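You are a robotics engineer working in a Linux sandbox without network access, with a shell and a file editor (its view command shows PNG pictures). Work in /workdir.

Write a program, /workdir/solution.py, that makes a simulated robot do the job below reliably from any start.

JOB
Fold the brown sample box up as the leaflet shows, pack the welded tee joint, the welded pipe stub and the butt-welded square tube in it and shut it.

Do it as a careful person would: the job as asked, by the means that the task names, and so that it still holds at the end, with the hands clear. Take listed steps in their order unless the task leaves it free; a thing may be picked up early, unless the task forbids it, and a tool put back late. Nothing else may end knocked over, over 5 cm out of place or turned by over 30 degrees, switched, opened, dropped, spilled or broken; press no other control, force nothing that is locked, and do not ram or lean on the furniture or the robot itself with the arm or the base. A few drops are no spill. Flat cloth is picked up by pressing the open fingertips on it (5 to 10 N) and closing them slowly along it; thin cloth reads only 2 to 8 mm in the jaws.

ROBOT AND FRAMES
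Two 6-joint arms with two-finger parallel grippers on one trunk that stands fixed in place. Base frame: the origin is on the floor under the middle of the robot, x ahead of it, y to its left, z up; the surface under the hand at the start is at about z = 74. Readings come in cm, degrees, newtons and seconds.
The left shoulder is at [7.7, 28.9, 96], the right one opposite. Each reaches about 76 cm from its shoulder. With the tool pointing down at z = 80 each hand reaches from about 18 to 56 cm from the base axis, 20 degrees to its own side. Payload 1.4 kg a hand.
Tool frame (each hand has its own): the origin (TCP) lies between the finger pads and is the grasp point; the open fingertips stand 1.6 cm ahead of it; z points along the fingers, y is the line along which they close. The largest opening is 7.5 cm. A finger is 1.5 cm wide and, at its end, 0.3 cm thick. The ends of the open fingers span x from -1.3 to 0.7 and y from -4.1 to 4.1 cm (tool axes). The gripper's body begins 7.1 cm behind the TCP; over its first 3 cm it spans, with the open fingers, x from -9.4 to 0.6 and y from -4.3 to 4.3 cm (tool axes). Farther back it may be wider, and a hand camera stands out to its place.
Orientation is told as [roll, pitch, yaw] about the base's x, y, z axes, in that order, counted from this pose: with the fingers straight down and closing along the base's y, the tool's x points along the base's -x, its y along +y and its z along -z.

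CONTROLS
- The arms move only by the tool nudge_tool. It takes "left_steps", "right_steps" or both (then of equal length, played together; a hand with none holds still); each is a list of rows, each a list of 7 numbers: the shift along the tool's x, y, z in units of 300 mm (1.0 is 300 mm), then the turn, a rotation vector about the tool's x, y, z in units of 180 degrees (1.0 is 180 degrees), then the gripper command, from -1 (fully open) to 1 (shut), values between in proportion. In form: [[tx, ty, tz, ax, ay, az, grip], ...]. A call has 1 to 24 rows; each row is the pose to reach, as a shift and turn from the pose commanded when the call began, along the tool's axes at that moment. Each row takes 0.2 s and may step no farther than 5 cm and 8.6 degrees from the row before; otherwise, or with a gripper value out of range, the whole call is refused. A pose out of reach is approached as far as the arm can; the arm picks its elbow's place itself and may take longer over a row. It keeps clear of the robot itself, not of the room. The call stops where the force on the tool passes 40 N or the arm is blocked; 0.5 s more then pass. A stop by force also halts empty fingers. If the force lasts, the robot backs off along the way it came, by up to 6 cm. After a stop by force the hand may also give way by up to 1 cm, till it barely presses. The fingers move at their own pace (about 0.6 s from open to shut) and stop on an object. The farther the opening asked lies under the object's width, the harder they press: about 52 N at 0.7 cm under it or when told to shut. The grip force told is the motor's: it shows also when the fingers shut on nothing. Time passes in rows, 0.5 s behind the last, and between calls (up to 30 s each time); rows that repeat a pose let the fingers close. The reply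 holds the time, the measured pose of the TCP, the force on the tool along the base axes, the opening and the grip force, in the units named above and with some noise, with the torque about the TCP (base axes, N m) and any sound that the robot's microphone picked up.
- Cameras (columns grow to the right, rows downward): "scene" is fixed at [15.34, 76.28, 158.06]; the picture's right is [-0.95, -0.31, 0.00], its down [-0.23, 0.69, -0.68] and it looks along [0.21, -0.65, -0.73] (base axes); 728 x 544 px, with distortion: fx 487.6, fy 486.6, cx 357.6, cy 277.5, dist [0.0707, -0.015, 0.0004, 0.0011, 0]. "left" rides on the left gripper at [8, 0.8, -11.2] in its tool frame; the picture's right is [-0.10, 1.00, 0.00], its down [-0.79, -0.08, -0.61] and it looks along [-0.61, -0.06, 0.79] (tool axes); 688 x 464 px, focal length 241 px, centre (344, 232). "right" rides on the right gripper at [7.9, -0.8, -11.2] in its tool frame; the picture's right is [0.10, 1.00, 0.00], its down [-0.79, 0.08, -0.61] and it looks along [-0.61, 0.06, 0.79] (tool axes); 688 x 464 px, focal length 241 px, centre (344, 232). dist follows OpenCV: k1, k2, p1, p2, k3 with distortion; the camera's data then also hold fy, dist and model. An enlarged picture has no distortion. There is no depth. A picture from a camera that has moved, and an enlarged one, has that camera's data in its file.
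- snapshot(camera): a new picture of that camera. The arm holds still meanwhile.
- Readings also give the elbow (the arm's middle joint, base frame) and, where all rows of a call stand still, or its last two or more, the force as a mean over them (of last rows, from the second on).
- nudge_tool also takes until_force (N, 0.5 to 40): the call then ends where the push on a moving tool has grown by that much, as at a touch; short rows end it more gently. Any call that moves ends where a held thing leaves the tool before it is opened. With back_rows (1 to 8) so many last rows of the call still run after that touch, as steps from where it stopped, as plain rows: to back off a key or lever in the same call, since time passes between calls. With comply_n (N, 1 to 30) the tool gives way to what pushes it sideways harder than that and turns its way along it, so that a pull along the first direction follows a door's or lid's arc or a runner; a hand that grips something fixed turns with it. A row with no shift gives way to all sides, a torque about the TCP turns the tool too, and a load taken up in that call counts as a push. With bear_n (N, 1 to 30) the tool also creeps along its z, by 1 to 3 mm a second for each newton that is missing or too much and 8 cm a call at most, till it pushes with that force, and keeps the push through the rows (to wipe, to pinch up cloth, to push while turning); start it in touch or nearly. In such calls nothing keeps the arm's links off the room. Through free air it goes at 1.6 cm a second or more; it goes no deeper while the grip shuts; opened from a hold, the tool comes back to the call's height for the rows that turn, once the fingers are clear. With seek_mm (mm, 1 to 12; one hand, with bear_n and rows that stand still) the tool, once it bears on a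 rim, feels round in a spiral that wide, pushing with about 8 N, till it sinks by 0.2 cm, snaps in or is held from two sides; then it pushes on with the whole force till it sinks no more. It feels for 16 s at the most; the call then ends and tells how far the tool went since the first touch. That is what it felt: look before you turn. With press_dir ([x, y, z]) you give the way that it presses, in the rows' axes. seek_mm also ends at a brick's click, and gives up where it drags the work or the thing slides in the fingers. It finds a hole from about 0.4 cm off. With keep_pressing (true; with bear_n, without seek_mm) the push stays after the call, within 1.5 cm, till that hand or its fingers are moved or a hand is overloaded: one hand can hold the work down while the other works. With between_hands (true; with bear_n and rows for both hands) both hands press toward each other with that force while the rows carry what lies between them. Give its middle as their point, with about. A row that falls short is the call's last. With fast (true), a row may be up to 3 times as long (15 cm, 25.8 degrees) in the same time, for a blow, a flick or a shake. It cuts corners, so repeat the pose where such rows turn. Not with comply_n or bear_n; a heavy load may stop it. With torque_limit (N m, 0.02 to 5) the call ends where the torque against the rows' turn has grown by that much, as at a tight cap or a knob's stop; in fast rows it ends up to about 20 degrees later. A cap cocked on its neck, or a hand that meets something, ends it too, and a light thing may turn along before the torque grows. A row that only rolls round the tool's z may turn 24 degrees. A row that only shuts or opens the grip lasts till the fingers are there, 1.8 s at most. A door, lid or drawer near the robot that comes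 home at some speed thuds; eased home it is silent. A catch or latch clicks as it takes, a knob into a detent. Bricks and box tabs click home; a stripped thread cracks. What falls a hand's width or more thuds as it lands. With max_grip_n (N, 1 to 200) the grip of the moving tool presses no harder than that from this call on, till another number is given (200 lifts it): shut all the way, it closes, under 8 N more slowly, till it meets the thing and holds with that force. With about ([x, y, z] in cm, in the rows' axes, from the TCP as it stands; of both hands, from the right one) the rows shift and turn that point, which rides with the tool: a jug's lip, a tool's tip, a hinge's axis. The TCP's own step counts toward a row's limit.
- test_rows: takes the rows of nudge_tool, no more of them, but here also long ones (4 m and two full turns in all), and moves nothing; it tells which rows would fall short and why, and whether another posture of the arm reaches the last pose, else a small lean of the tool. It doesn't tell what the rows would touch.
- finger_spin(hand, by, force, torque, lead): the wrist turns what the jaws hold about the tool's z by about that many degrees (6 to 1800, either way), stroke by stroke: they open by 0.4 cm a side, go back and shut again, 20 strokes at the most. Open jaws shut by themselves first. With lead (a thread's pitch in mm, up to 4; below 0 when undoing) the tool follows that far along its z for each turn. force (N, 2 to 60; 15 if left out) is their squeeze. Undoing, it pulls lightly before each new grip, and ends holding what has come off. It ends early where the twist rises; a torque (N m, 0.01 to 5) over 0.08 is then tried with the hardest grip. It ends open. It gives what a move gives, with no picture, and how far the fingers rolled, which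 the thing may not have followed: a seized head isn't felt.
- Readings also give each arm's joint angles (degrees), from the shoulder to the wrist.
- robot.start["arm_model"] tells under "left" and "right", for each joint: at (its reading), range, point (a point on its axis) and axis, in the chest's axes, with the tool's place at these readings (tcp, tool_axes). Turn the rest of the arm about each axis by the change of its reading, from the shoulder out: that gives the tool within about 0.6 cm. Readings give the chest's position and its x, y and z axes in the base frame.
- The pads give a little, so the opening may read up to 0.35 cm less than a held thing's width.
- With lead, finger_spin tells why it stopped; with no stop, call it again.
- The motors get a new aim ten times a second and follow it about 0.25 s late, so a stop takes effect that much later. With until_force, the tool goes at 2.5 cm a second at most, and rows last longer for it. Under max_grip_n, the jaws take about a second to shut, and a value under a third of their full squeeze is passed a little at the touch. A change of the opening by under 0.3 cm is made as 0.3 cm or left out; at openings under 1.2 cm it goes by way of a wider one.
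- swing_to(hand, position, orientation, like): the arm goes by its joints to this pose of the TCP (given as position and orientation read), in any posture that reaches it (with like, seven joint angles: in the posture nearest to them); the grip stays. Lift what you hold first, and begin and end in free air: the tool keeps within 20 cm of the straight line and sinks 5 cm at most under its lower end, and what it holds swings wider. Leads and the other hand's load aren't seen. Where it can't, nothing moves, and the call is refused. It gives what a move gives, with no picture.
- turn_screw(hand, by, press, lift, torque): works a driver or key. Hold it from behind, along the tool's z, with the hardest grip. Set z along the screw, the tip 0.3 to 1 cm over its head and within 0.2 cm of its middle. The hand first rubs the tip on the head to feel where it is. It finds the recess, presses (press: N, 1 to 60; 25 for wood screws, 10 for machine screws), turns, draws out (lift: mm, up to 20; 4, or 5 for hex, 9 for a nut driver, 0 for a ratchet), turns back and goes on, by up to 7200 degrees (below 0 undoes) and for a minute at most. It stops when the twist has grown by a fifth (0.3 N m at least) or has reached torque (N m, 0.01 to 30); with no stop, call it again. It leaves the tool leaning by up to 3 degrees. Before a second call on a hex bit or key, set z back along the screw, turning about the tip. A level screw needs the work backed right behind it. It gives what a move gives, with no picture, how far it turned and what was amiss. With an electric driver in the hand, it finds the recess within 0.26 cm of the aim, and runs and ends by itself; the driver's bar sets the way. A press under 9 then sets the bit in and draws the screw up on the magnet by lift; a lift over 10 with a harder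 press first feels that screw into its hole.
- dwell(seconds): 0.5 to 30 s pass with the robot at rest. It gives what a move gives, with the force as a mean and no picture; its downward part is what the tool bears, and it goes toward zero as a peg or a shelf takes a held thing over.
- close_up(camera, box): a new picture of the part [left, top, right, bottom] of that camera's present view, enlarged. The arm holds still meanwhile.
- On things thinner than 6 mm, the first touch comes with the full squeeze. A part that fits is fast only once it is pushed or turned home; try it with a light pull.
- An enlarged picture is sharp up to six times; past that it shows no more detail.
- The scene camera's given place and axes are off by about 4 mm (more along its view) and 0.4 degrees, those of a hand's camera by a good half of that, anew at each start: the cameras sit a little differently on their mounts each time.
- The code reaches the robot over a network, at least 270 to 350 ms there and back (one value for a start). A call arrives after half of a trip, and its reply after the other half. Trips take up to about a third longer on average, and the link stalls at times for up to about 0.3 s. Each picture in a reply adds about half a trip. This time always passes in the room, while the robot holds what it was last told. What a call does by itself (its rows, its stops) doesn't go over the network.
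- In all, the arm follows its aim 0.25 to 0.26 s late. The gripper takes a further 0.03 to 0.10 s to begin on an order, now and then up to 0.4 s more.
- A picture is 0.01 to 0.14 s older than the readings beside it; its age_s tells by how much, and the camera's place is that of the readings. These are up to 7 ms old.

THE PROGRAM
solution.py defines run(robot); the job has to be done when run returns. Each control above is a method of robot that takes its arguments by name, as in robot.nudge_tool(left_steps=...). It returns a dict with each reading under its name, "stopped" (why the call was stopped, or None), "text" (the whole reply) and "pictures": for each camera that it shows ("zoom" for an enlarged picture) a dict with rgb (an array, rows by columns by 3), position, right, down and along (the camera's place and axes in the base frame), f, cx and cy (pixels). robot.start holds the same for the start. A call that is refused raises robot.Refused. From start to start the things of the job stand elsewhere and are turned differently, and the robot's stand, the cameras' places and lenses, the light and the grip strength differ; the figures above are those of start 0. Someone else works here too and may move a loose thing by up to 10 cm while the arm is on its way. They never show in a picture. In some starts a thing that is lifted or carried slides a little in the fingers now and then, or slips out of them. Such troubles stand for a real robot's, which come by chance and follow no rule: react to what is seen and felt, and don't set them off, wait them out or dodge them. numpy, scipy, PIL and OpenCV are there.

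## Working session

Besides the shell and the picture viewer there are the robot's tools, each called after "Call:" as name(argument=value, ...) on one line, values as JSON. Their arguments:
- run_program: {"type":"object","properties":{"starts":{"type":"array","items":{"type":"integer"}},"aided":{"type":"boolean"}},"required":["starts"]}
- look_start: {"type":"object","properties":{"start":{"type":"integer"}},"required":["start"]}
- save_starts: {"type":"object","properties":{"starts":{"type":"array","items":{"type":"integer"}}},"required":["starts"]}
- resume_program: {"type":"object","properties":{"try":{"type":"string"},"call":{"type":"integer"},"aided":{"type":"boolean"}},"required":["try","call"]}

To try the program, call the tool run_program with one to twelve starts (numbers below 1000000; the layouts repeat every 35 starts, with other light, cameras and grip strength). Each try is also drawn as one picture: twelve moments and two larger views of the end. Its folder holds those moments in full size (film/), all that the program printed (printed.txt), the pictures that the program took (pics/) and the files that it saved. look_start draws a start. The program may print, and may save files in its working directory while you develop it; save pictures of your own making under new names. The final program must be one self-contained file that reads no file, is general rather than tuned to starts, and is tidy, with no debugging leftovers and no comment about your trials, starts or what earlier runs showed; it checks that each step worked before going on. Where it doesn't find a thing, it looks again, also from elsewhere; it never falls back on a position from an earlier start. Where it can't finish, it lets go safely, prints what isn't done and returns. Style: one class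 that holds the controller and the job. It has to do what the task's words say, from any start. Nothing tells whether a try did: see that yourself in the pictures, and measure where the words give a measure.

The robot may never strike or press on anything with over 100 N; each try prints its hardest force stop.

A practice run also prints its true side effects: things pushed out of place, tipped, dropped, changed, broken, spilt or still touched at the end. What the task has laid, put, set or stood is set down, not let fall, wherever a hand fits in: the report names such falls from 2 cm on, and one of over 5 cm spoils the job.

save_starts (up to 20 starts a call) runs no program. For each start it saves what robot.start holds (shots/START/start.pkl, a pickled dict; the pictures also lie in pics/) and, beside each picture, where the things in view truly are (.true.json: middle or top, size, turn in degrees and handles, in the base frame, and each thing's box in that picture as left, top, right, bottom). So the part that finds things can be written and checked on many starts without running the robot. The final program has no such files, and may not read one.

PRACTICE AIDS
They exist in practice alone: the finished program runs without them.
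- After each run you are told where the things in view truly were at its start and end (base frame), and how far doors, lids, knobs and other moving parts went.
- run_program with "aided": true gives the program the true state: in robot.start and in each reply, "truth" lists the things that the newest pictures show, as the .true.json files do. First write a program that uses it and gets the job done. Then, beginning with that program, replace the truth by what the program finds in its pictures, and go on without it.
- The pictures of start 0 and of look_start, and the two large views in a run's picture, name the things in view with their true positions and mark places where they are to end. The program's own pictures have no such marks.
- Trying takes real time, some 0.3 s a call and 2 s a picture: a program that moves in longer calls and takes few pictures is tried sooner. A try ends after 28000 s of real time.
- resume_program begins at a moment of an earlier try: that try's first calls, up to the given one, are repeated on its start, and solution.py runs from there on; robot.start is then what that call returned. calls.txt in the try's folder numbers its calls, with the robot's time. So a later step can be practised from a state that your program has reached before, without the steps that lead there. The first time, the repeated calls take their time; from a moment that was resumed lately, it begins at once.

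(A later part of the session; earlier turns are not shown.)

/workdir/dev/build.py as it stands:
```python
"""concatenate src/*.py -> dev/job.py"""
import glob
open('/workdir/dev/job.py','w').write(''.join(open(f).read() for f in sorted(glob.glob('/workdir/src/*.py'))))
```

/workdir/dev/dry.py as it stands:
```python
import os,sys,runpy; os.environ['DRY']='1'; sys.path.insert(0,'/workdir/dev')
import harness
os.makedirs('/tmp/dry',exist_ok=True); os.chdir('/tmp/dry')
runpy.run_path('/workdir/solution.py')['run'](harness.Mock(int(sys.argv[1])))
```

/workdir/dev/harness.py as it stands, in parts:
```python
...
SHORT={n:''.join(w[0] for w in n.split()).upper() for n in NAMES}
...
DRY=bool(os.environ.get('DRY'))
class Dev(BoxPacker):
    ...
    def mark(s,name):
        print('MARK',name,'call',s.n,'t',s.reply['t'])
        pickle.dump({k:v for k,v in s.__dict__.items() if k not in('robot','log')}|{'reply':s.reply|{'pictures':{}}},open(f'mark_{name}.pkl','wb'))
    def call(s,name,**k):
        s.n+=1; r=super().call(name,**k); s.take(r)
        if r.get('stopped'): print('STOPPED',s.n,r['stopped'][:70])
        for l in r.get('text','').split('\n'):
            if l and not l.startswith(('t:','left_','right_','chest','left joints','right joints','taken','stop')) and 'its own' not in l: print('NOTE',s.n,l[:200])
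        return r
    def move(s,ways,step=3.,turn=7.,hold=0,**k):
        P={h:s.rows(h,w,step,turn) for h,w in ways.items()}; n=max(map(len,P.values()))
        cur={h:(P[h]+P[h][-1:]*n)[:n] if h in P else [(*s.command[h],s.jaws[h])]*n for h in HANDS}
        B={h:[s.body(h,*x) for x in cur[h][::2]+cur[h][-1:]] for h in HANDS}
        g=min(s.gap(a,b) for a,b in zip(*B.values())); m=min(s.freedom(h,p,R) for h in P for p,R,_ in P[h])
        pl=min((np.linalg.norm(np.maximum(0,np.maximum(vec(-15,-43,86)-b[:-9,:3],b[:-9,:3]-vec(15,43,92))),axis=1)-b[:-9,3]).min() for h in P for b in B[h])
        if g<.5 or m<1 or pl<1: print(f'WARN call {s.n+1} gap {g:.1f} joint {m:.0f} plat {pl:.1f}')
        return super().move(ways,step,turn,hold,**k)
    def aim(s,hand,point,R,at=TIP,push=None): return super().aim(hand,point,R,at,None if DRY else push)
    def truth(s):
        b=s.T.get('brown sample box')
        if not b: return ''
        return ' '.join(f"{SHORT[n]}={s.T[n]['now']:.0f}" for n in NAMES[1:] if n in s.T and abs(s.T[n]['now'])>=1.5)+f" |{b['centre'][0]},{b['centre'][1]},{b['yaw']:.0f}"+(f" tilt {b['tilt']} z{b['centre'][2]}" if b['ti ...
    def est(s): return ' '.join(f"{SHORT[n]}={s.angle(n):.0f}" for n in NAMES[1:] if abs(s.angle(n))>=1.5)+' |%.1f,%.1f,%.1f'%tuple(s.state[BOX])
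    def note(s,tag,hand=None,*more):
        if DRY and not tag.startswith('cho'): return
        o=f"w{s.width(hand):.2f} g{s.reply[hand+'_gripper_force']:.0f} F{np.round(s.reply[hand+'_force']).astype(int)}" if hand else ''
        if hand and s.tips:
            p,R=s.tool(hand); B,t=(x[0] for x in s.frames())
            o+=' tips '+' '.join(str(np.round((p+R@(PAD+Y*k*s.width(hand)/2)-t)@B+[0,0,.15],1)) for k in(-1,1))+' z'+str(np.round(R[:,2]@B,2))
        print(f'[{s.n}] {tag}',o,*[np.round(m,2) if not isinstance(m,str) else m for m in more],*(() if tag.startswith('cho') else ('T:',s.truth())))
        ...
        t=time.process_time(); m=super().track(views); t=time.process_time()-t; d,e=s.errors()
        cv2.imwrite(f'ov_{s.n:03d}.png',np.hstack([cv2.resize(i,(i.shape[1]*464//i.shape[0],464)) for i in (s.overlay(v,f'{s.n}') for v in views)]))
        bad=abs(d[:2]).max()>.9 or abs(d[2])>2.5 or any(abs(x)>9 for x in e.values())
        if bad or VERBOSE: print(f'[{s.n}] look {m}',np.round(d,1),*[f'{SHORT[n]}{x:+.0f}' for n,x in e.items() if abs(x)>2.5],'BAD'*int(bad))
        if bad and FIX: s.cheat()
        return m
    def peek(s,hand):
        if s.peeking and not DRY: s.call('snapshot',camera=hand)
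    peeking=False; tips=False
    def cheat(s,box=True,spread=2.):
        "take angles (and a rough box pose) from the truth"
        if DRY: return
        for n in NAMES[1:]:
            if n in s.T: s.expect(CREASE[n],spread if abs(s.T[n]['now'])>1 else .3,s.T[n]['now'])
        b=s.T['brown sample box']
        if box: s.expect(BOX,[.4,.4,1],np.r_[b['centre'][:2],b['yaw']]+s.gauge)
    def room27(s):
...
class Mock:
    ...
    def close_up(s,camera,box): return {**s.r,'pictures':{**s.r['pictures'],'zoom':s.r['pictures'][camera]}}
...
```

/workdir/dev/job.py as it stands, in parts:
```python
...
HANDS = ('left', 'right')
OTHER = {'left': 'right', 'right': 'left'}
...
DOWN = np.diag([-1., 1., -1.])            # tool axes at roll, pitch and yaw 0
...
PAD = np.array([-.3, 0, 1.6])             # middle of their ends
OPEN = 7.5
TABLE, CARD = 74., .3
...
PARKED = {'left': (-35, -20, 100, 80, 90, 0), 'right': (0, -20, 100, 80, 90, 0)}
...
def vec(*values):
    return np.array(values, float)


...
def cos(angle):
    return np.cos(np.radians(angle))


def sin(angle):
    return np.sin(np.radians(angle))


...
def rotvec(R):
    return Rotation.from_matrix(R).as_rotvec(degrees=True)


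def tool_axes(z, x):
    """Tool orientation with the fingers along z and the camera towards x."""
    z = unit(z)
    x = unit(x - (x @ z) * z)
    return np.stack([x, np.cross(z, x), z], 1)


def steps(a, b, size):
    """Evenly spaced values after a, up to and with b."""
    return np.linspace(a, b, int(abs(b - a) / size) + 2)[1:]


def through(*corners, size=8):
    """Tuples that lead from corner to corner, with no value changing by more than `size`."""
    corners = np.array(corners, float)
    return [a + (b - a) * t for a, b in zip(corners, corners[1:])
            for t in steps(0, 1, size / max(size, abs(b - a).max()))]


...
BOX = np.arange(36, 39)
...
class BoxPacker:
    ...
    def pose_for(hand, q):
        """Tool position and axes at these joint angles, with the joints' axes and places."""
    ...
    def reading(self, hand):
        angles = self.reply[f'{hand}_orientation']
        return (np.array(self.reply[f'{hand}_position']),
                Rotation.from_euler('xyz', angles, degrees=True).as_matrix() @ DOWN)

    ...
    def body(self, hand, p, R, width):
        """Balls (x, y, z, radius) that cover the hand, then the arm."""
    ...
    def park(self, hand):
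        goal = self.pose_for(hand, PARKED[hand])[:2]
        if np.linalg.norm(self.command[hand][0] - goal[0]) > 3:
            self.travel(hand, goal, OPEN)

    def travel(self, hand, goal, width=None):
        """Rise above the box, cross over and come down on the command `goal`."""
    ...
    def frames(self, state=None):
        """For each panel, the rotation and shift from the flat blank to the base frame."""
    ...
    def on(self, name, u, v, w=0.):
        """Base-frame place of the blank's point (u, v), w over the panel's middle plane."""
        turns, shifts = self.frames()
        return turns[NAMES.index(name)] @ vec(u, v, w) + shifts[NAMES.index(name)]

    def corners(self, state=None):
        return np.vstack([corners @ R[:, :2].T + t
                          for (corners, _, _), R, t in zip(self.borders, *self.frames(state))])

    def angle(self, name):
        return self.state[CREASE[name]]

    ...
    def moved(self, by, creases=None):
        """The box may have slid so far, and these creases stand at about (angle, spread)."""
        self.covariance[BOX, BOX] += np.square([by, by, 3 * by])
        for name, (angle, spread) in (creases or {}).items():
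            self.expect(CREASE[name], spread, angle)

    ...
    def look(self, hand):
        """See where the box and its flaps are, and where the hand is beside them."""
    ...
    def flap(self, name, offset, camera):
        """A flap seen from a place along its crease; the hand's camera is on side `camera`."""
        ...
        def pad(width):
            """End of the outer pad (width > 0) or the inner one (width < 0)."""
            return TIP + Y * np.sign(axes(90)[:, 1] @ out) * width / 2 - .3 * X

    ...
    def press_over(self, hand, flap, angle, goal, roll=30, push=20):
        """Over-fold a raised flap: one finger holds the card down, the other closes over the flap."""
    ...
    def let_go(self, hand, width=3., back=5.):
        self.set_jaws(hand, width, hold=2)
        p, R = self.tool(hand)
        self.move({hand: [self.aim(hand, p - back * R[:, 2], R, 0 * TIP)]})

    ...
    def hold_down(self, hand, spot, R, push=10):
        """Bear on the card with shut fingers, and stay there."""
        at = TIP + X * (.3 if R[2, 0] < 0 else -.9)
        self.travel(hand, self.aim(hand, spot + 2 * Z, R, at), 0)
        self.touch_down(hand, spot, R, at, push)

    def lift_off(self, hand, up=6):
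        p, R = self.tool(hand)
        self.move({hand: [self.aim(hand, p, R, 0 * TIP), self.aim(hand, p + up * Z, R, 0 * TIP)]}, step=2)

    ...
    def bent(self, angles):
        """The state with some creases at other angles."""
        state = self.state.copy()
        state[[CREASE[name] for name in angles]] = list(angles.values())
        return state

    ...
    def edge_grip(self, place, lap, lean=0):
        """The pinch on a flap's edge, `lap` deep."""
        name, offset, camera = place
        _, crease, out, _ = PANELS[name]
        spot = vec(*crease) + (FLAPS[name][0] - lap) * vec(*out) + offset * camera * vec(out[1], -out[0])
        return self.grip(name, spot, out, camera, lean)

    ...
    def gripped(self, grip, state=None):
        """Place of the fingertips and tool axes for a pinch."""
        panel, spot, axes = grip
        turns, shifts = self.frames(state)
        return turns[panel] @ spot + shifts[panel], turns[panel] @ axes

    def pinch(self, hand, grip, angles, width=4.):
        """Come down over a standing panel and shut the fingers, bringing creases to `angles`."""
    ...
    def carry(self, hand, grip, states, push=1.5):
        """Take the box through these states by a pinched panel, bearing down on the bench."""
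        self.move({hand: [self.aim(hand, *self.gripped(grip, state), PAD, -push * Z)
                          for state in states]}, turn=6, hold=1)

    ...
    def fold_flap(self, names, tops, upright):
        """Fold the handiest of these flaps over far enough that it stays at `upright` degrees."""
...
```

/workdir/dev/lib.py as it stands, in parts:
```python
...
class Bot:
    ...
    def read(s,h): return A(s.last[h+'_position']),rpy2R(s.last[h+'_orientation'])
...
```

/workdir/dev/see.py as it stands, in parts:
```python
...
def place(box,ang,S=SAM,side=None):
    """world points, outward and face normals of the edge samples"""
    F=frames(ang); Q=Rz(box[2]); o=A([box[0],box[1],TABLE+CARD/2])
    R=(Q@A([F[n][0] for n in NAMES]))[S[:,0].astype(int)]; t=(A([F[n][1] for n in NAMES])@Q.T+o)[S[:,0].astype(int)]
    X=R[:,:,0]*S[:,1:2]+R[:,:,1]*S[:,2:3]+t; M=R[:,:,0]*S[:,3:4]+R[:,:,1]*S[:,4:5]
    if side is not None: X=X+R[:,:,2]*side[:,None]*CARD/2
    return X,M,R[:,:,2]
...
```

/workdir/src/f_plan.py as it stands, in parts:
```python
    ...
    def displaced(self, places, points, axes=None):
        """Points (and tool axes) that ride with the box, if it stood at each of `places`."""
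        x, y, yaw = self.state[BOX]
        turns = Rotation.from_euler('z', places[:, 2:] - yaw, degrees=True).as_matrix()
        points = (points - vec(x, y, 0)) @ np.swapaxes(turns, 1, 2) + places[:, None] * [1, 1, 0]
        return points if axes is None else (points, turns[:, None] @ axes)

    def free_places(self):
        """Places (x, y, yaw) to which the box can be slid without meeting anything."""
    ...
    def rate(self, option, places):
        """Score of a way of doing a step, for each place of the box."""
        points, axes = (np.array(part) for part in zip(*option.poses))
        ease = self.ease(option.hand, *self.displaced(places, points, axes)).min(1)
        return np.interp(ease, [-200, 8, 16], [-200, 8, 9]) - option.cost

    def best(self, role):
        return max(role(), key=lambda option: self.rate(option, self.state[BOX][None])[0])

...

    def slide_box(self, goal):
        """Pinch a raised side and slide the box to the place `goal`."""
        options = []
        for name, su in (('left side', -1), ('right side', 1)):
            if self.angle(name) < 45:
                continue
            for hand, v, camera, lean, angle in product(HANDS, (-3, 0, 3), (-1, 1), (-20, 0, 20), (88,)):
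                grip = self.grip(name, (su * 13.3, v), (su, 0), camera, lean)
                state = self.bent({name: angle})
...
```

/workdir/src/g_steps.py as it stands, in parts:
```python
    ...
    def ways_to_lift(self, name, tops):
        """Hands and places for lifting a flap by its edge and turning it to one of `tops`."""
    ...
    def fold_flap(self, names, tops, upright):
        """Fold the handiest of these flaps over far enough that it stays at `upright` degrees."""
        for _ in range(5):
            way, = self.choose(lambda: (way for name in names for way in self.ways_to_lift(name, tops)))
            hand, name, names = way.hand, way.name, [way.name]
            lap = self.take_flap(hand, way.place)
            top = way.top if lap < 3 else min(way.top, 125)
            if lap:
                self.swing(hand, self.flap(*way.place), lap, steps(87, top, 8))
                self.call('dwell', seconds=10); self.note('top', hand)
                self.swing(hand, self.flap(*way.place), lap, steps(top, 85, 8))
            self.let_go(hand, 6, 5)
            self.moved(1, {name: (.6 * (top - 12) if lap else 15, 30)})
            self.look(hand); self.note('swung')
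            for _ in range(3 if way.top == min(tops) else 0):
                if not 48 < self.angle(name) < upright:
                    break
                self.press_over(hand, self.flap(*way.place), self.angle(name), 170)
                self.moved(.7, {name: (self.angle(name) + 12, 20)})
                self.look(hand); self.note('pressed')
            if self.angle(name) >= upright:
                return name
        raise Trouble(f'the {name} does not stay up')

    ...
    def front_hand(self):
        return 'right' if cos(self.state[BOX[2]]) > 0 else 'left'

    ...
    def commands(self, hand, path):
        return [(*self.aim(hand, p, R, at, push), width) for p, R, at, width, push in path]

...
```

View /workdir/runs/073_start27/film.png

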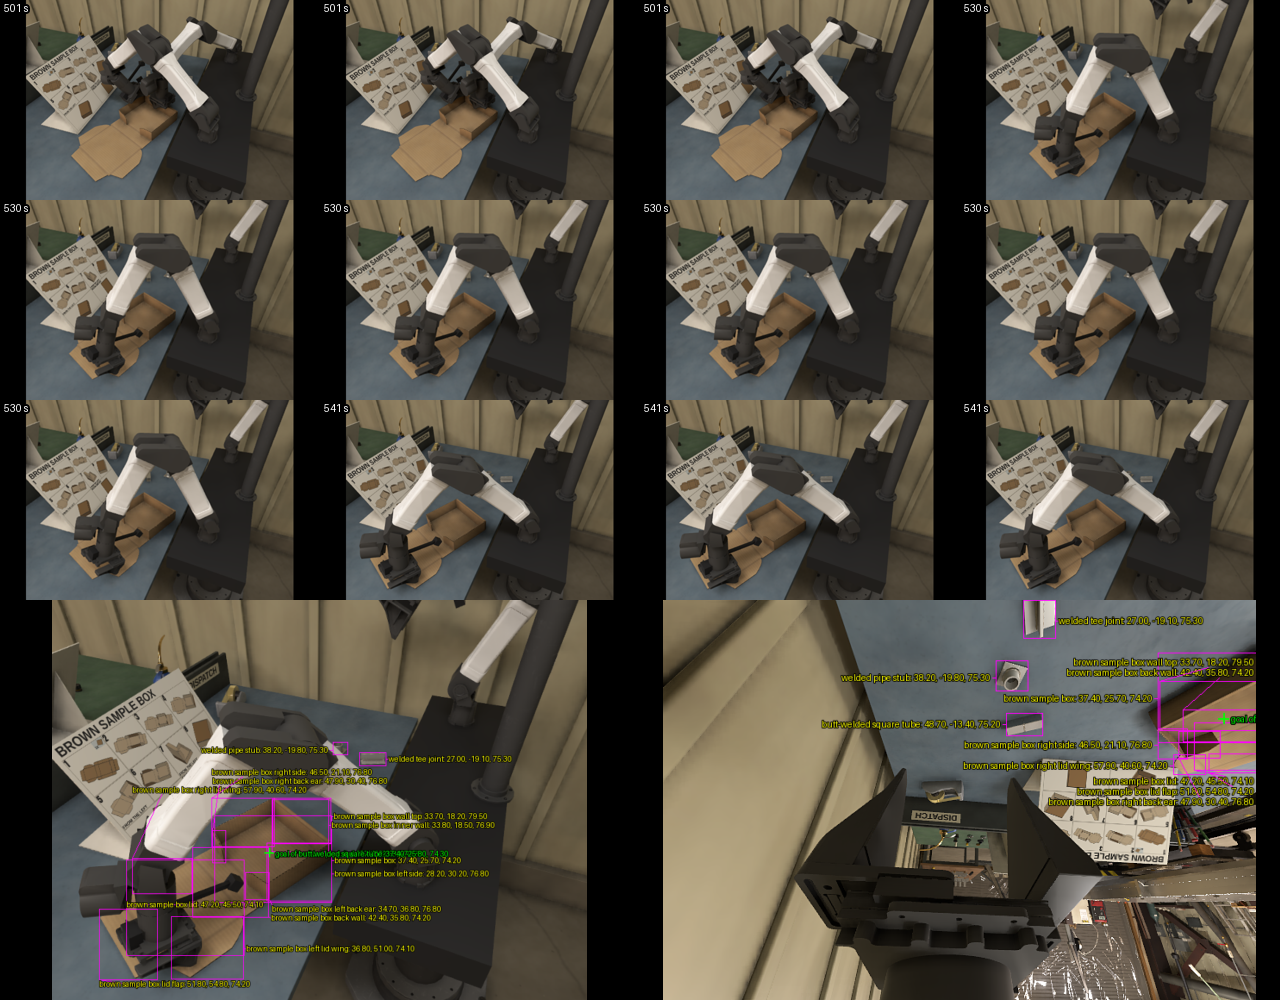

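```bash
cd /workdir && cat > solution.py <<'E'
import sys; sys.path.insert(0,'/workdir/dev')
from harness import *
def run(robot):
    b=Dev(robot,('073_start27','latched')); b.tips=False
    for h in HANDS:
        p,R=b.pose_for(h,PARKED[h])[:2]
        print(h,'before',b.reading(h)[0]-p,rotvec(b.reading(h)[1]@R.T))
        for k in range(2):
          if not DRY:
            try: b.call('swing_to',hand=h,position=p.tolist(),orientation=Rotation.from_matrix(R@DOWN).as_euler('xyz',degrees=True).tolist())
            except robot.Refused as e: print('refused',e)
          print(h,'after',b.reading(h)[0]-p,rotvec(b.reading(h)[1]@R.T),b.reply['t'])
        b.command[h]=(p,R)
    b.mark('latched')
    names=['left lid wing','right lid wing']
    while names:
        names.remove(b.fold_flap(names,(120,140),60))
    b.mark('wings')
    b.fold_flap(['lid flap'],(120,140),60)
    b.mark('flap')
E
timeout 300 python3 dev/dry.py 27 2>&1 | tail -30
```

```text
left before [ 0.58 -2.54 -2.71] [16.72 -5.52 -5.  ]
left after [ 0.58 -2.54 -2.71] [16.72 -5.52 -5.  ] 521.4
left after [ 0.58 -2.54 -2.71] [16.72 -5.52 -5.  ] 521.4
right before [0.05 0.04 0.61] [-0.94  0.4   0.16]
right after [0.05 0.04 0.61] [-0.94  0.4   0.16] 521.4
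right after [0.05 0.04 0.61] [-0.94  0.4   0.16] 521.4
MARK latched call 251 t 521.4
[251] choose  6.88 6.88 [ 34.33  19.46 -20.91]
[251] chose  left ('left lid wing', 1.5, -1, 120) 6.88
[284] choose  2.75 8.75 [ 31.5  19.  -14. ]
[295] choose  8.75 8.75 [ 31.5  19.  -14. ]
[295] chose  left ('right lid wing', 1.5, 1, 140) 8.75
MARK wings call 329 t 521.4
[329] choose  9.0 9.0 [ 31.5  19.  -14. ]
[329] chose  left ('lid flap', 0, -1, 140) 9.0
MARK flap call 362 t 521.4
```

View /workdir/runs/073_start27/pics/303_zoom.png

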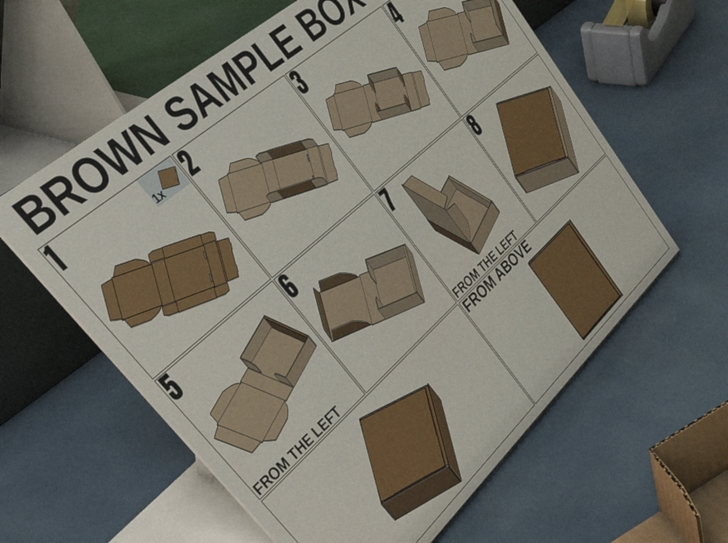

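Call:
resume_program(try="073_start27", call=251, aided=true)

```text
start 27: the program ran to its end; ended at 733 s after 88 calls; force stops 0; side effects: none; picture: runs/074_start27/film.png
truly, at the start (base frame, cm): brown sample box middle [42.6, 14.8, 74.1], turned 8.0 degrees; welded tee joint middle [27.0, -19.1, 75.3], turned 24.0 degrees; brown sample box inside top [42.5, 15.0, 74.3], turned 8.0 degrees; welded pipe stub middle [38.2, -19.8, 75.3], turned 172.0 degrees; butt-welded square tube middle [48.7, -13.4, 75.2], turned 116.0 degrees; brown sample box inner wall middle [44.8, -2.3, 74.1], turned to -0.0 degrees (shut 90.0, open 0.0); brown sample box left front ear middle [31.4, 2.0, 74.1], turned to -0.0 degrees (shut 90.0, open 0.0); brown sample box wall top middle [44.4, 0.7, 74.1], turned to -0.0 degrees (shut 90.0, open 0.0); brown sample box left side middle [29.9, 13.2, 74.1], turned to 0.0 degrees (shut 90.0, open 0.0); brown sample box front wall middle [44.1, 3.6, 74.1], turned to -0.0 degrees (shut 90.0, open 0.0); brown sample box left back ear middle [28.4, 24.3, 74.1], turned to 0.0 degrees (shut 90.0, open 0.0); brown sample box back wall middle [41.1, 26.1, 74.1], turned to -0.0 degrees (shut 90.0, open 0.0); brown sample box right front ear middle [56.7, 5.4, 74.1], turned to -0.0 degrees (shut 90.0, open 0.0); brown sample box left lid wing middle [27.9, 35.6, 74.1], turned to 0.0 degrees (shut 90.0, open 0.0); brown sample box right side middle [55.3, 16.5, 74.1], turned to 0.0 degrees (shut 90.0, open 0.0); brown sample box lid middle [39.6, 36.8, 74.1], turned to 0.0 degrees (shut 90.0, open 0.0)
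truly, at the end (base frame, cm): brown sample box middle [33.2, 18.6, 74.1], turned -14.0 degrees; welded tee joint middle [27.0, -19.1, 75.3], turned 24.0 degrees; brown sample box inside top [33.2, 18.8, 74.3], turned -14.0 degrees; welded pipe stub middle [38.2, -19.8, 75.3], turned 172.0 degrees; butt-welded square tube middle [48.7, -13.4, 75.2], turned 116.0 degrees; brown sample box lid flap middle [40.5, 48.2, 76.3], turned to 83.0 degrees (shut 90.0, open 0.0); brown sample box lid middle [38.5, 40.1, 74.1], turned to -0.0 degrees (shut 90.0, open 0.0); brown sample box right lid wing middle [48.2, 38.0, 76.2], turned to 83.2 degrees (shut 90.0, open 0.0); brown sample box left lid wing middle [28.5, 42.9, 76.1], turned to 69.8 degrees (shut 90.0, open 0.0); brown sample box back wall middle [35.9, 29.6, 74.1], turned to 0.0 degrees (shut 90.0, open 0.0); brown sample box right back ear middle [42.4, 25.5, 76.8], turned to 77.8 degrees (shut 90.0, open 0.0); brown sample box left back ear middle [28.2, 28.9, 76.8], turned to 80.1 degrees (shut 90.0, open 0.0); brown sample box left side middle [23.3, 21.0, 76.8], turned to 89.1 degrees (shut 90.0, open 0.0); brown sample box right side middle [43.1, 16.2, 76.8], turned to 89.7 degrees (shut 90.0, open 0.0); brown sample box inner wall middle [31.3, 10.9, 76.9], turned to 91.4 degrees (shut 90.0, open 0.0); brown sample box wall top middle [31.2, 10.5, 79.5], turned to 87.8 degrees (shut 90.0, open 0.0)
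truly, parts that move: brown sample box inner wall turns from 90 (shut) to 0 (open) degrees: -0 at the start, -0 to 91.4 on the way, 91.4 at the end; brown sample box left front ear turns from 90 (shut) to 0 (open) degrees: -0 at the start, -0 to -0 on the way, -0 at the end; brown sample box wall top turns from 90 (shut) to 0 (open) degrees: -0 at the start, -0 to 90.2 on the way, 87.8 at the end; brown sample box left side turns from 90 (shut) to 0 (open) degrees: 0 at the start, 0 to 89.3 on the way, 89.1 at the end; brown sample box front wall turns from 90 (shut) to 0 (open) degrees: -0 at the start, -0 to 90.4 on the way, 89.5 at the end; brown sample box left back ear turns from 90 (shut) to 0 (open) degrees: 0 at the start, 0 to 80.4 on the way, 80.1 at the end; brown sample box back wall turns from 90 (shut) to 0 (open) degrees: -0 at the start, -0.1 to 0.3 on the way, 0 at the end; brown sample box right front ear turns from 90 (shut) to 0 (open) degrees: -0 at the start, -0 to 89.9 on the way, 89.6 at the end

[263] closed w5.72 g13 F[-5  2 22] T: FW=90 WT=88 IW=91 LS=89 LFE=90 LBE=80 RS=89 RFE=90 RBE=78 |35.1,19.1,-21
[264] rolled w3.95 g0 F[-6  0 12] T: FW=90 WT=88 IW=91 LS=89 LFE=90 LBE=80 LLW=17 RS=89 RFE=90 RBE=78 |35.3,19.0,-21
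[267] broken  T: FW=90 WT=88 IW=91 LS=89 LFE=90 LBE=80 LLW=17 RS=89 RFE=90 RBE=78 |35.3,19.0,-21
[272] grabbed w0.25 g20 F[-1  1  4] 1.05 T: FW=90 WT=88 IW=91 LS=89 LFE=90 LBE=80 LLW=85 RS=89 RFE=90 RBE=78 |35.2,19.1,-21
[274] top w0.25 g19 F[-3  0  3] T: FW=90 WT=88 IW=91 LS=89 LFE=90 LBE=80 LLW=119 RS=89 RFE=90 RBE=78 |35.3,19.1,-21
[279] swung  T: FW=90 WT=88 IW=91 LS=89 LFE=90 LBE=80 LLW=70 RS=89 RFE=90 RBE=78 |35.3,19.0,-21
[279] choose  1.58 8.74 [ 31.5  19.  -14. ]
[285] pinched w0.21 g52 F[ 1 -1  0] T: FW=90 WT=88 IW=91 LS=89 LFE=90 LBE=80 LLW=70 RS=89 RFE=90 RBE=78 |35.6,18.9,-21
[290] choose  8.18 8.18 [ 32.54  18.91 -14.27]
[290] chose  left ('right lid wing', 1.5, 1, 140) 8.18
[299] closed w5.07 g14 F[ 5 -1 21] T: FW=90 WT=88 IW=91 LS=89 LFE=90 LBE=80 LLW=70 RS=90 RFE=90 RBE=78 |33.4,18.6,-14
[300] rolled w3.95 g0 F[ 1 -1  9] T: FW=90 WT=88 IW=91 LS=89 LFE=90 LBE=80 LLW=70 RS=90 RFE=90 RBE=78 RLW=14 |33.3,18.5,-14
[303] broken  T: FW=90 WT=88 IW=91 LS=89 LFE=90 LBE=80 LLW=70 RS=90 RFE=90 RBE=78 RLW=14 |33.3,18.5,-14
[308] grabbed w0.21 g52 F[0 1 5] 1.01 T: FW=90 WT=88 IW=91 LS=89 LFE=90 LBE=80 LLW=70 RS=90 RFE=90 RBE=78 RLW=86 |33.4,18.5,-13
[310] top w0.21 g52 F[1 1 4] T: FW=90 WT=88 IW=91 LS=89 LFE=90 LBE=80 LLW=70 RS=90 RFE=90 RBE=78 RLW=140 |33.3,18.6,-14
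[315] swung  T: FW=90 WT=88 IW=91 LS=89 LFE=90 LBE=80 LLW=70 RS=90 RFE=90 RBE=78 RLW=83 |33.3,18.7,-14
MARK wings call 315 t 673.1
[315] choose  9.0 9.0 [ 32.47  19.07 -14.19]
[315] chose  left ('lid flap', 0, -1, 140) 9.0
[323] closed w5.62 g11 F[ 2  5 21] T: FW=90 WT=88 IW=91 LS=89 LFE=90 LBE=80 LLW=70 RS=90 RFE=90 RBE=78 RLW=83 |33.3,18.8,-14
[324] rolled w4.22 g0 F[4 2 8] T: FW=90 WT=88 IW=91 LF=17 LS=89 LFE=90 LBE=80 LLW=70 RS=90 RFE=90 RBE=78 RLW=83 |33.3,18.4,-14
[327] broken  T: FW=90 WT=88 IW=91 LF=17 LS=89 LFE=90 LBE=80 LLW=70 RS=90 RFE=90 RBE=78 RLW=83 |33.3,18.3,-14
[332] grabbed w0.30 g7 F[2 2 6] 1.41 T: FW=90 WT=88 IW=91 LF=85 LS=89 LFE=90 LBE=80 LLW=70 RS=90 RFE=90 RBE=78 RLW=83 |33.2,18.9,-14
[334] top w0.29 g6 F[1 1 3] T: FW=90 WT=88 IW=91 LF=140 LS=89 LFE=90 LBE=80 LLW=70 RS=90 RFE=90 RBE=78 RLW=83 |33.2,18.6,-14
[339] swung  T: FW=90 WT=88 IW=91 LF=83 LS=89 LFE=90 LBE=80 LLW=70 RS=90 RFE=90 RBE=78 RLW=83 |33.2,18.6,-14
MARK flap call 339 t 732.0
```

```bash
cd /workdir && head -12 runs/074_start27/printed.txt
```

```text
left before [ 0.58 -2.54 -2.71] [16.72 -5.52 -5.  ]
left after [-0.08 -0.05 -0.1 ] [-0.04  0.22  0.43] 524.8
left after [-0.07 -0.05 -0.09] [-0.04  0.22  0.43] 525.9
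right before [0.07 0.05 0.59] [-0.94  0.4   0.16]
right after [-0.01  0.    0.03] [0.  0.2 0. ] 527.0
right after [-0.01 -0.01  0.02] [0.  0.2 0. ] 528.1
MARK latched call 255 t 528.1
[255] choose  6.88 6.88 [ 34.33  19.46 -20.91]
[255] chose  left ('left lid wing', 1.5, -1, 120) 6.88
[263] closed w5.72 g13 F[-5  2 22] T: FW=90 WT=88 IW=91 LS=89 LFE=90 LBE=80 RS=89 RFE=90 RBE=78 |35.1,19.1,-21
[264] rolled w3.95 g0 F[-6  0 12] T: FW=90 WT=88 IW=91 LS=89 LFE=90 LBE=80 LLW=17 RS=89 RFE=90 RBE=78 |35.3,19.0,-21
[267] broken  T: FW=90 WT=88 IW=91 LS=89 LFE=90 LBE=80 LLW=17 RS=89 RFE=90 RBE=78 |35.3,19.0,-21
```

View /workdir/runs/074_start27/ov_339.png

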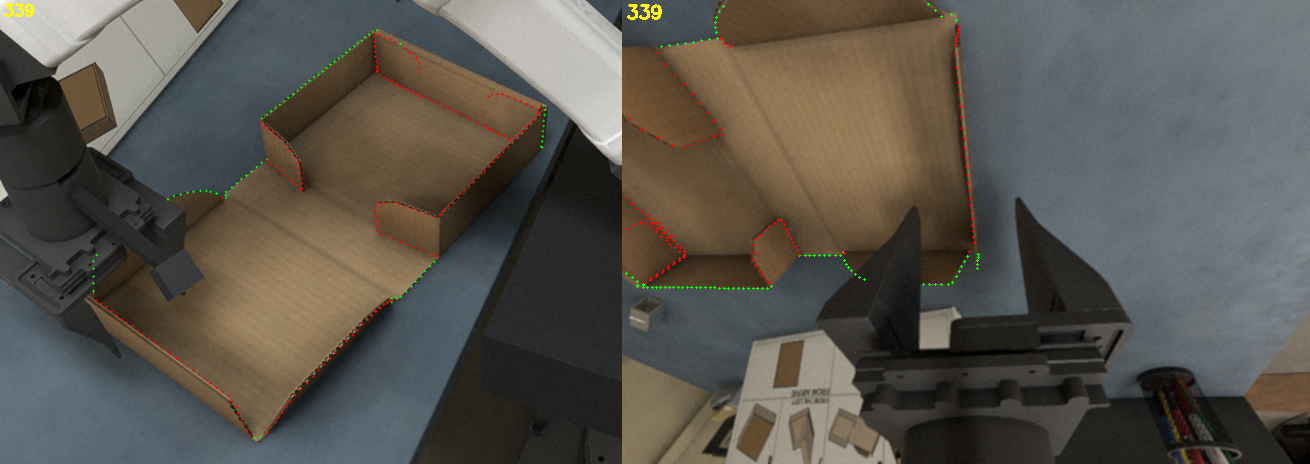

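```bash
cd /workdir && python3 - <<'E'
s=open('src/f_plan.py').read()
a=s.index("    def best(self, role):"); z=s.index("    def slide_box(self, goal):")
s=s[:a]+'''    def bodies(self, option, place):
        """The arm's balls at each of an option's poses, with the box at `place`."""
        points, axes = (np.array(part) for part in zip(*option.poses))
        points, axes = self.displaced(place[None], points, axes)
        return [self.body(option.hand, *self.aim(option.hand, p, R, PAD), 3)
                for p, R in zip(points[0], axes[0])]

    def best(self, places, costs, role, helper=None):
        """The best (score, place, way, way of the other hand); the two arms have to keep apart."""
        ways, aids = list(role()), list(helper()) if helper else []
        scores = np.array([self.rate(way, places) for way in ways])
        aid_scores = np.array([self.rate(aid, places) for aid in aids] or [np.full(len(places), 9)])
        bounds = np.minimum(scores, aid_scores.max(0)) - costs
        order = np.dstack(np.unravel_index(np.argsort(-bounds, axis=None), bounds.shape))[0]
        i, k = order[0]
        best = (-np.inf, places[k], ways[i], aids[aid_scores[:, k].argmax()] if aids else None)
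        for i, k in order[:120 if aids else 0]:
            if bounds[i, k] <= best[0] or scores[i, k] < -5:
                break
            working = self.bodies(ways[i], places[k])
            for j in np.argsort(-aid_scores[:, k]):
                score = min(scores[i, k], aid_scores[j, k])
                if score - costs[k] <= best[0] or score < -5:
                    break
                helping = self.bodies(aids[j], places[k])
                gap = min(self.gap(a, b) for a in working for b in helping)
                score = min(score, 2.5 * gap) - costs[k]
                if score > best[0]:
                    best = (score, places[k], ways[i], aids[j])
        return best

    def choose(self, role, helper=None):
        """The best of the ways that `role` and `helper` list; the box is slid to where they go well."""
        for _ in range(3 if max(map(self.angle, ('left side', 'right side'))) > 45 else 0):
            here = self.state[BOX]
            places = np.vstack([here, self.free_places()])
            effort = np.linalg.norm((places - here) * [1, 1, .3], axis=1)
            score, place, *_ = self.best(places, 3 * (effort > 0) + .15 * effort, role, helper)
            self.note('choose', None, score, place)
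            if np.array_equal(place, here):
                break
            self.slide_box(place)
        score, _, way, aid = self.best(self.state[BOX][None], [0], role, helper)
        self.note('chose', None, way.hand, str(way.tag), str(aid and aid.tag), score)
        self.park(OTHER[way.hand])
        return (way, aid) if helper else way

'''+s[z:]
open('src/f_plan.py','w').write(s)
s=open('src/g_steps.py').read()
s=s.replace("way, = self.choose","way = self.choose")
open('src/g_steps.py','w').write(s)
open('src/h_lid.py','w').write('''
    # ------------------------------------------------------------------ the lid

    def ways_to_steady(self, spots, leans):
        """Ways for the front hand to bear on the box at (u, v, height), leaning away from the lid."""
        base = self.frames()[0][0]
        for spot, camera, aside, lean in product(spots, (-1, 1), (-20, 0, 20), leans):
            R = tool_axes(base @ vec(sin(aside) / cos(aside), sin(lean) / cos(lean), -1), camera * base @ X)
            p = self.on('base', *spot)
            yield SimpleNamespace(hand=self.front_hand(), spot=spot, R=R, poses=[(p, R), (p + 7 * Z, R)],
                                  cost=abs(aside) / 20, tag=(spot, camera, aside, lean))

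    def raise_back(self):
        """Pinch the lid's flap and swing the back wall upright, while the other hand holds the base."""
        def states(tuck, walls):
            return [self.bent({'back wall': wall, 'lid': 0, 'lid flap': np.interp(wall, [20, 88], [87, tuck])})
                    for wall in walls]

        def ways():
            for offset, camera, tuck in product((-5, 0, 5), (-1, 1), (45, 60)):
                grip = self.edge_grip(('lid flap', offset, camera), 1.9)
                poses = [self.gripped(grip, state) for state in states(tuck, (0, 45, 88))]
                yield SimpleNamespace(hand=OTHER[self.front_hand()], grip=grip, tuck=tuck, tag=(offset, camera, tuck),
                                      poses=poses + [(p - 6 * R[:, 2], R) for p, R in poses[:2]],
                                      cost=abs(offset) / 10 + (60 - tuck) / 30)

        way, aid = self.choose(ways, lambda: self.ways_to_steady([(u, 1, CARD / 2) for u in (-3, 3)], (30, 40)))
        hand = way.hand
        self.hold_down(aid.hand, self.on('base', *aid.spot), aid.R, 15); self.note('held', aid.hand)
        self.pinch(hand, way.grip, {'lid flap': 87})
        for a, b in ((0, 30), (30, 60), (60, 88)):
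            self.carry(hand, way.grip, states(way.tuck, steps(a, b, 5)), 0); self.note('up', hand)
        self.call('dwell', seconds=5)
        self.carry(hand, way.grip, states(way.tuck, steps(88, 50, 5)), 0); self.note('back', hand)
        self.let_go(hand, 5, 5)
        self.moved(.5, {'back wall': (48, 12), 'lid': (0, 4), 'lid flap': (78, 8)})
        self.lift_off(aid.hand, 7)
        self.park(aid.hand)
        self.look(hand); self.note('raised')

    def lid_path(self, offset, camera, rows):
        """Rows (place, tool axes, point of the tool, opening, push) for a hand astride the lid's end."""
        crease, path = self.flap('back wall', offset, camera), []
        for wall, lid, below, away, tool, width, push in through(*rows, size=5):
            corner = crease.hinge + 5.31 * crease.way(wall) + 16.32 * crease.way(wall + lid)
            down = -crease.way(max(wall + lid, tool))
            normal = crease.way(max(wall + lid, tool) - 90)
            path.append((corner + below * down + (CARD / 2 + away) * normal, crease.axes(tool),
                         crease.pad(width), width, -push * normal))
        return path

    def shut_lid(self):
        """Swing the lid over with one finger behind it; the other finger tucks its flap in."""
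        wall, lid = self.angle('back wall'), self.angle('lid')
        over = [(wall, lid, -4, 1.5, 90, OPEN, 0), (wall, lid, 2.5, 1.5, 90, OPEN, 0), (wall, lid, 2.5, 0, 90, OPEN, 0),
                (90, lid, 3.5, 0, 90, OPEN, 1.5), (90, 30, 3.8, 0, 95, OPEN, 2), (90, 66, 4, 0, 115, OPEN, 1.5)]
        tuck = [over[-1], (90, 68, 4, 0, 116, 4.5, 1.5), (90, 77, 4, 0, 120, 4.6, 1.5)]
        home = [tuck[-1], (90, 80, 4, 0, 116, 6.5, 2), (90, 90, 3.5, 0, 95, OPEN, 8)]

        def ways():
            for offset, camera in product((-4, 0, 4), (-1, 1)):
                path = self.lid_path(offset, camera, over + tuck + home)
                yield SimpleNamespace(hand=OTHER[self.front_hand()], place=(offset, camera), cost=abs(offset) / 8,
                                      poses=[(p + R @ (PAD - at), R) for p, R, at, _, _ in path[::-5] + path[:1]],
                                      tag=(offset, camera))

        way, aid = self.choose(ways, lambda: self.ways_to_steady([(u, -8.6, 5.31) for u in (-9, 9)], (30, 42)))
        hand = way.hand
        self.travel(aid.hand, self.aim(aid.hand, self.on('base', *aid.spot) + 2 * Z, aid.R, PAD), 0)
        self.look(aid.hand)
        self.hold_down(aid.hand, self.on('base', *aid.spot), aid.R, 15); self.note('held', aid.hand)
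        self.travel(hand, self.commands(hand, self.lid_path(*way.place, over))[0][:2], OPEN)
        self.look(hand)
        for rows, n in ((over, 8), (tuck, 3), (home, 3)):
            path = self.commands(hand, self.lid_path(*way.place, rows))
            for part in np.array_split(np.arange(len(path)), n):
                self.move({hand: [path[i] for i in part]}, step=1.5); self.note('shut', hand)
                if rows is not over or part[-1] > len(path) * .6: self.close_up(self.corners())
        self.lift_off(hand, 6); self.note('off')
        self.lift_off(aid.hand, 6)
        self.call('dwell', seconds=10); self.close_up(self.corners()); self.note('end')
''')
E
cat > solution.py <<'E'
import sys; sys.path.insert(0,'/workdir/dev')
from harness import *
def run(robot):
    b=Dev(robot,('074_start27','flap')); b.tips=False
    w=b.choose(lambda: b.ways_to_lift('left lid wing',(120,)))
    f=b.flap(*w.place); b.travel(w.hand,b.aim(w.hand,f.hinge+7*Z,f.axes(90)),OPEN); b.look(w.hand)
    for k in range(2):
        if b.angle('left lid wing')>81: break
        b.press_over(w.hand,b.flap(*w.place),b.angle('left lid wing'),170)
        b.moved(.7,{'left lid wing':(82,10)}); b.look(w.hand); b.note('pressed')
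    b.mark('wings2')
    b.raise_back(); b.mark('back')
    b.shut_lid()
E
python3 - <<'E'
s=open('/workdir/dev/harness.py').read()
s=s.replace("if n in s.T and abs(s.T[n]['now'])>=1.5)+f","if n in s.T and abs(s.T[n]['now'])>=1.5 and (s.show is None or SHORT[n] in s.show))+f").replace("peeking=False;","peeking=False; show=None;")
open('/workdir/dev/harness.py','w').write(s)
E
sed -i "s/b.tips=False/b.show=('BW','L','LF','LLW','RLW','LBE','RBE','LS','RS')/" solution.py; time timeout 300 python3 dev/dry.py 27 2>&1 | tail -30
```

```text
MARK wings2 call 351 t 732.0
[351] choose  4.23 [ 33.  22. -21.]
[362] choose  7.79 [ 33.  22. -21.]
[362] chose  left (0, -1, 45) ((-3, 1, 0.15), 1, 0, 40) 7.79
WARN call 363 gap -1.2 joint 8 plat 2.2
MARK back call 383 t 732.0
Traceback (most recent call last):
  File "/workdir/dev/dry.py", line 4, in <module>
    runpy.run_path('/workdir/solution.py')['run'](harness.Mock(int(sys.argv[1])))
    ~~~~~~~~~~~~~~~~~~~~~~~~~~~~~~~~~~~~~~~~~~~~~^^^^^^^^^^^^^^^^^^^^^^^^^^^^^^^^
  File "/workdir/solution.py", line 13, in run
    b.shut_lid()
    ~~~~~~~~~~^^
  File "/workdir/dev/job.py", line 1360, in shut_lid
    way, aid = self.choose(ways, lambda: self.ways_to_steady([(u, -8.6, 5.31) for u in (-9, 9)], (30, 42)))
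               ~~~~~~~~~~~^^^^^^^^^^^^^^^^^^^^^^^^^^^^^^^^^^^^^^^^^^^^^^^^^^^^^^^^^^^^^^^^^^^^^^^^^^^^^^^^^
  File "/workdir/dev/job.py", line 1059, in choose
    score, place, *_ = self.best(places, 3 * (effort > 0) + .15 * effort, role, helper)
                       ~~~~~~~~~^^^^^^^^^^^^^^^^^^^^^^^^^^^^^^^^^^^^^^^^^^^^^^^^^^^^^^^
  File "/workdir/dev/job.py", line 1046, in best
    helping = self.bodies(aids[j], places[k])
  File "/workdir/dev/job.py", line 1026, in bodies
    return [self.body(option.hand, *self.aim(option.hand, p, R, PAD), 3)
                                    ~~~~~~~~^^^^^^^^^^^^^^^^^^^^^^^^
  File "/workdir/dev/harness.py", line 36, in aim
    def aim(s,hand,point,R,at=TIP,push=None): return super().aim(hand,point,R,at,None if DRY else push)
                                                     ~~~~~~~~~~~^^^^^^^^^^^^^^^^^^^^^^^^^^^^^^^^^^^^^^^
  File "/workdir/dev/job.py", line 227, in aim
    raise Trouble(f'the {hand} hand cannot reach {point.round()}')
job.Trouble: the right hand cannot reach [40. 11. 86.]
real	0m3.138s
user	0m3.072s
sys	0m0.153s
```

```bash
cd /workdir && python3 - <<'E'
s=open('src/f_plan.py').read()
s=s.replace("scores[i, k] < -5","scores[i, k] < 0").replace("score < -5","score < 0")
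s=s.replace("        self.park(OTHER[way.hand])\n        return (way, aid)","        for hand in HANDS if helper else [OTHER[way.hand]]:\n            self.park(hand)\n        return (way, aid)")
open('src/f_plan.py','w').write(s)
E
time timeout 300 python3 dev/dry.py 27 2>&1 | tail -30
```

```text
[339] choose  -inf [ 32.37  18.99 -14.03]
[339] chose  left ('left lid wing', -1.5, -1, 120) None -inf
MARK wings2 call 351 t 732.0
[351] choose  4.23 [ 33.  22. -21.]
[362] choose  7.79 [ 33.  22. -21.]
[362] chose  left (0, -1, 45) ((-3, 1, 0.15), 1, 0, 40) 7.79
MARK back call 385 t 732.0
[385] choose  -6.51 [ 33.  22. -21.]
[385] chose  left (0, -1) ((9, -8.6, 5.31), -1, -20, 42) -6.51
WARN call 412 gap 0.5 joint 31 plat 3.0
WARN call 414 gap 0.1 joint 32 plat 3.0
WARN call 416 gap 0.2 joint 37 plat 3.3
WARN call 418 gap 0.3 joint 41 plat 3.8
WARN call 420 gap 0.4 joint 30 plat 4.1
WARN call 421 gap 0.4 joint 53 plat 11.9
real	0m7.919s
user	0m7.866s
sys	0m0.186s
```

```bash
cd /workdir && python3 - <<'E'
s=open('src/f_plan.py').read()
s=s.replace("best = (-np.inf, places[k], ways[i], aids[aid_scores[:, k].argmax()] if aids else None)","best = (bounds[i, k] - 100 * bool(aids), places[k], ways[i],\n                aids[aid_scores[:, k].argmax()] if aids else None)")
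s=s.replace("""                helping = self.bodies(aids[j], places[k])
                gap = min(self.gap(a, b) for a in working for b in helping)
""","""                helping = self.bodies(aids[j], places[k])[:-1]
                gap = min(self.gap(a, b) for a in working for b in helping)
""")
open('src/f_plan.py','w').write(s)
s=open('src/h_lid.py').read()
s=s.replace("for offset, camera in product((-4, 0, 4), (-1, 1)):","for offset, camera in product((-6, 0, 6), (-1, 1)):")
s=s.replace("product(spots, (-1, 1), (-20, 0, 20), leans)","product(spots, (-1, 1), (-25, 0, 25), leans)")
open('src/h_lid.py','w').write(s)
E
time timeout 300 python3 dev/dry.py 27 2>&1 | tail -30
```

```text
[339] choose  8.85 [ 32.37  18.99 -14.03]
[339] chose  left ('left lid wing', -1.5, -1, 120) None 8.85
MARK wings2 call 351 t 732.0
[351] choose  4.7 [ 30.  25. -21.]
[362] choose  8.72 [ 30.  25. -21.]
[362] chose  left (0, -1, 60) ((3, 1, 0.15), -1, 0, 40) 8.72
MARK back call 385 t 732.0
[385] choose  -0.72 [ 33.  25. -21.]
[396] choose  2.73 [ 33.  25. -21.]
[396] chose  left (0, -1) ((9, -8.6, 5.31), -1, -25, 42) 2.73
real	0m6.555s
user	0m6.511s
sys	0m0.232s
```

Call:
resume_program(try="074_start27", call=339, aided=true)

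```text
start 27: the program crashed; ended at 759 s after 13 calls; force stops 0; side effects: none; picture: runs/075_start27/film.png
truly, at the start (base frame, cm): brown sample box middle [42.6, 14.8, 74.1], turned 8.0 degrees; welded tee joint middle [27.0, -19.1, 75.3], turned 24.0 degrees; brown sample box inside top [42.5, 15.0, 74.3], turned 8.0 degrees; welded pipe stub middle [38.2, -19.8, 75.3], turned 172.0 degrees; butt-welded square tube middle [48.7, -13.4, 75.2], turned 116.0 degrees; brown sample box inner wall middle [44.8, -2.3, 74.1], turned to -0.0 degrees (shut 90.0, open 0.0); brown sample box left front ear middle [31.4, 2.0, 74.1], turned to -0.0 degrees (shut 90.0, open 0.0); brown sample box wall top middle [44.4, 0.7, 74.1], turned to -0.0 degrees (shut 90.0, open 0.0); brown sample box left side middle [29.9, 13.2, 74.1], turned to 0.0 degrees (shut 90.0, open 0.0); brown sample box front wall middle [44.1, 3.6, 74.1], turned to -0.0 degrees (shut 90.0, open 0.0); brown sample box left back ear middle [28.4, 24.3, 74.1], turned to 0.0 degrees (shut 90.0, open 0.0); brown sample box back wall middle [41.1, 26.1, 74.1], turned to -0.0 degrees (shut 90.0, open 0.0); brown sample box right front ear middle [56.7, 5.4, 74.1], turned to -0.0 degrees (shut 90.0, open 0.0); brown sample box left lid wing middle [27.9, 35.6, 74.1], turned to 0.0 degrees (shut 90.0, open 0.0); brown sample box right side middle [55.3, 16.5, 74.1], turned to 0.0 degrees (shut 90.0, open 0.0); brown sample box lid middle [39.6, 36.8, 74.1], turned to 0.0 degrees (shut 90.0, open 0.0)
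truly, at the end (base frame, cm): brown sample box middle [33.2, 18.6, 74.2], turned -14.0 degrees; welded tee joint middle [27.0, -19.1, 75.3], turned 24.0 degrees; brown sample box inside top [33.2, 18.8, 74.3], turned -14.0 degrees; welded pipe stub middle [38.2, -19.8, 75.3], turned 172.0 degrees; butt-welded square tube middle [48.7, -13.4, 75.2], turned 116.0 degrees; brown sample box left lid wing middle [29.3, 42.7, 76.2], turned to 92.1 degrees (shut 90.0, open 0.0); brown sample box lid flap middle [40.7, 48.7, 76.2], turned to 69.6 degrees (shut 90.0, open 0.0); brown sample box lid middle [38.5, 40.1, 74.1], turned to 0.0 degrees (shut 90.0, open 0.0); brown sample box left back ear middle [28.2, 28.9, 76.8], turned to 80.1 degrees (shut 90.0, open 0.0); brown sample box back wall middle [35.9, 29.6, 74.2], turned to -0.0 degrees (shut 90.0, open 0.0); brown sample box right lid wing middle [48.3, 38.0, 76.2], turned to 83.2 degrees (shut 90.0, open 0.0); brown sample box right back ear middle [42.4, 25.5, 76.8], turned to 77.8 degrees (shut 90.0, open 0.0); brown sample box left side middle [23.3, 21.0, 76.8], turned to 89.1 degrees (shut 90.0, open 0.0); brown sample box right side middle [43.1, 16.2, 76.8], turned to 89.7 degrees (shut 90.0, open 0.0); brown sample box inner wall middle [31.3, 10.9, 76.9], turned to 91.4 degrees (shut 90.0, open 0.0); brown sample box wall top middle [31.2, 10.5, 79.5], turned to 87.8 degrees (shut 90.0, open 0.0)
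truly, parts that move: brown sample box inner wall turns from 90 (shut) to 0 (open) degrees: -0 at the start, -0 to 91.4 on the way, 91.4 at the end; brown sample box left front ear turns from 90 (shut) to 0 (open) degrees: -0 at the start, -0 to -0 on the way, -0 at the end; brown sample box wall top turns from 90 (shut) to 0 (open) degrees: -0 at the start, -0 to 88 on the way, 87.8 at the end; brown sample box left side turns from 90 (shut) to 0 (open) degrees: 0 at the start, 0 to 89.3 on the way, 89.1 at the end; brown sample box front wall turns from 90 (shut) to 0 (open) degrees: -0 at the start, -0 to 89.5 on the way, 89.5 at the end; brown sample box left back ear turns from 90 (shut) to 0 (open) degrees: 0 at the start, 0 to 80.3 on the way, 80.1 at the end; brown sample box back wall turns from 90 (shut) to 0 (open) degrees: -0 at the start, -0.1 to -0 on the way, -0 at the end; brown sample box right front ear turns from 90 (shut) to 0 (open) degrees: -0 at the start, -0 to -0 on the way, -0 at the end
[339] choose  8.85 [ 32.37  18.99 -14.03]
[339] chose  left ('left lid wing', -1.5, -1, 120) None 8.85
[348] over w1.39 g0 F[-3  1 20] T: LF=72 LS=89 LBE=80 LLW=166 RS=90 RBE=78 RLW=83 |33.2,18.6,-14
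[351] look [0, 36] [-0.4  0.  -0.3] LF+16 LLW+4 BAD
[352] look [0, 0] [ 0.3  0.  -0. ] LF+16 LLW-8 BAD
Traceback (most recent call last):
  File "solution.py", line 10, in run
    b.moved(.7,{'left lid wing':(82,10)}); b.look(w.hand); b.note('pressed')
                                           ~~~~~~^^^^^^^^
  File "/workdir/dev/job.py", line 811, in look
    raise Trouble('the box is not seen')
job.Trouble: the box is not seen
```

```bash
cd /workdir && python3 -c "
import cv2,numpy as np
a=[cv2.imread(f'runs/075_start27/ov_{n}.png') for n in (351,352)]
w=max(x.shape[1] for x in a)
cv2.imwrite('/tmp/a.png',np.vstack([np.pad(x,((0,0),(0,w-x.shape[1]),(0,0))) for x in a]))"
```

```text
(no output)
```

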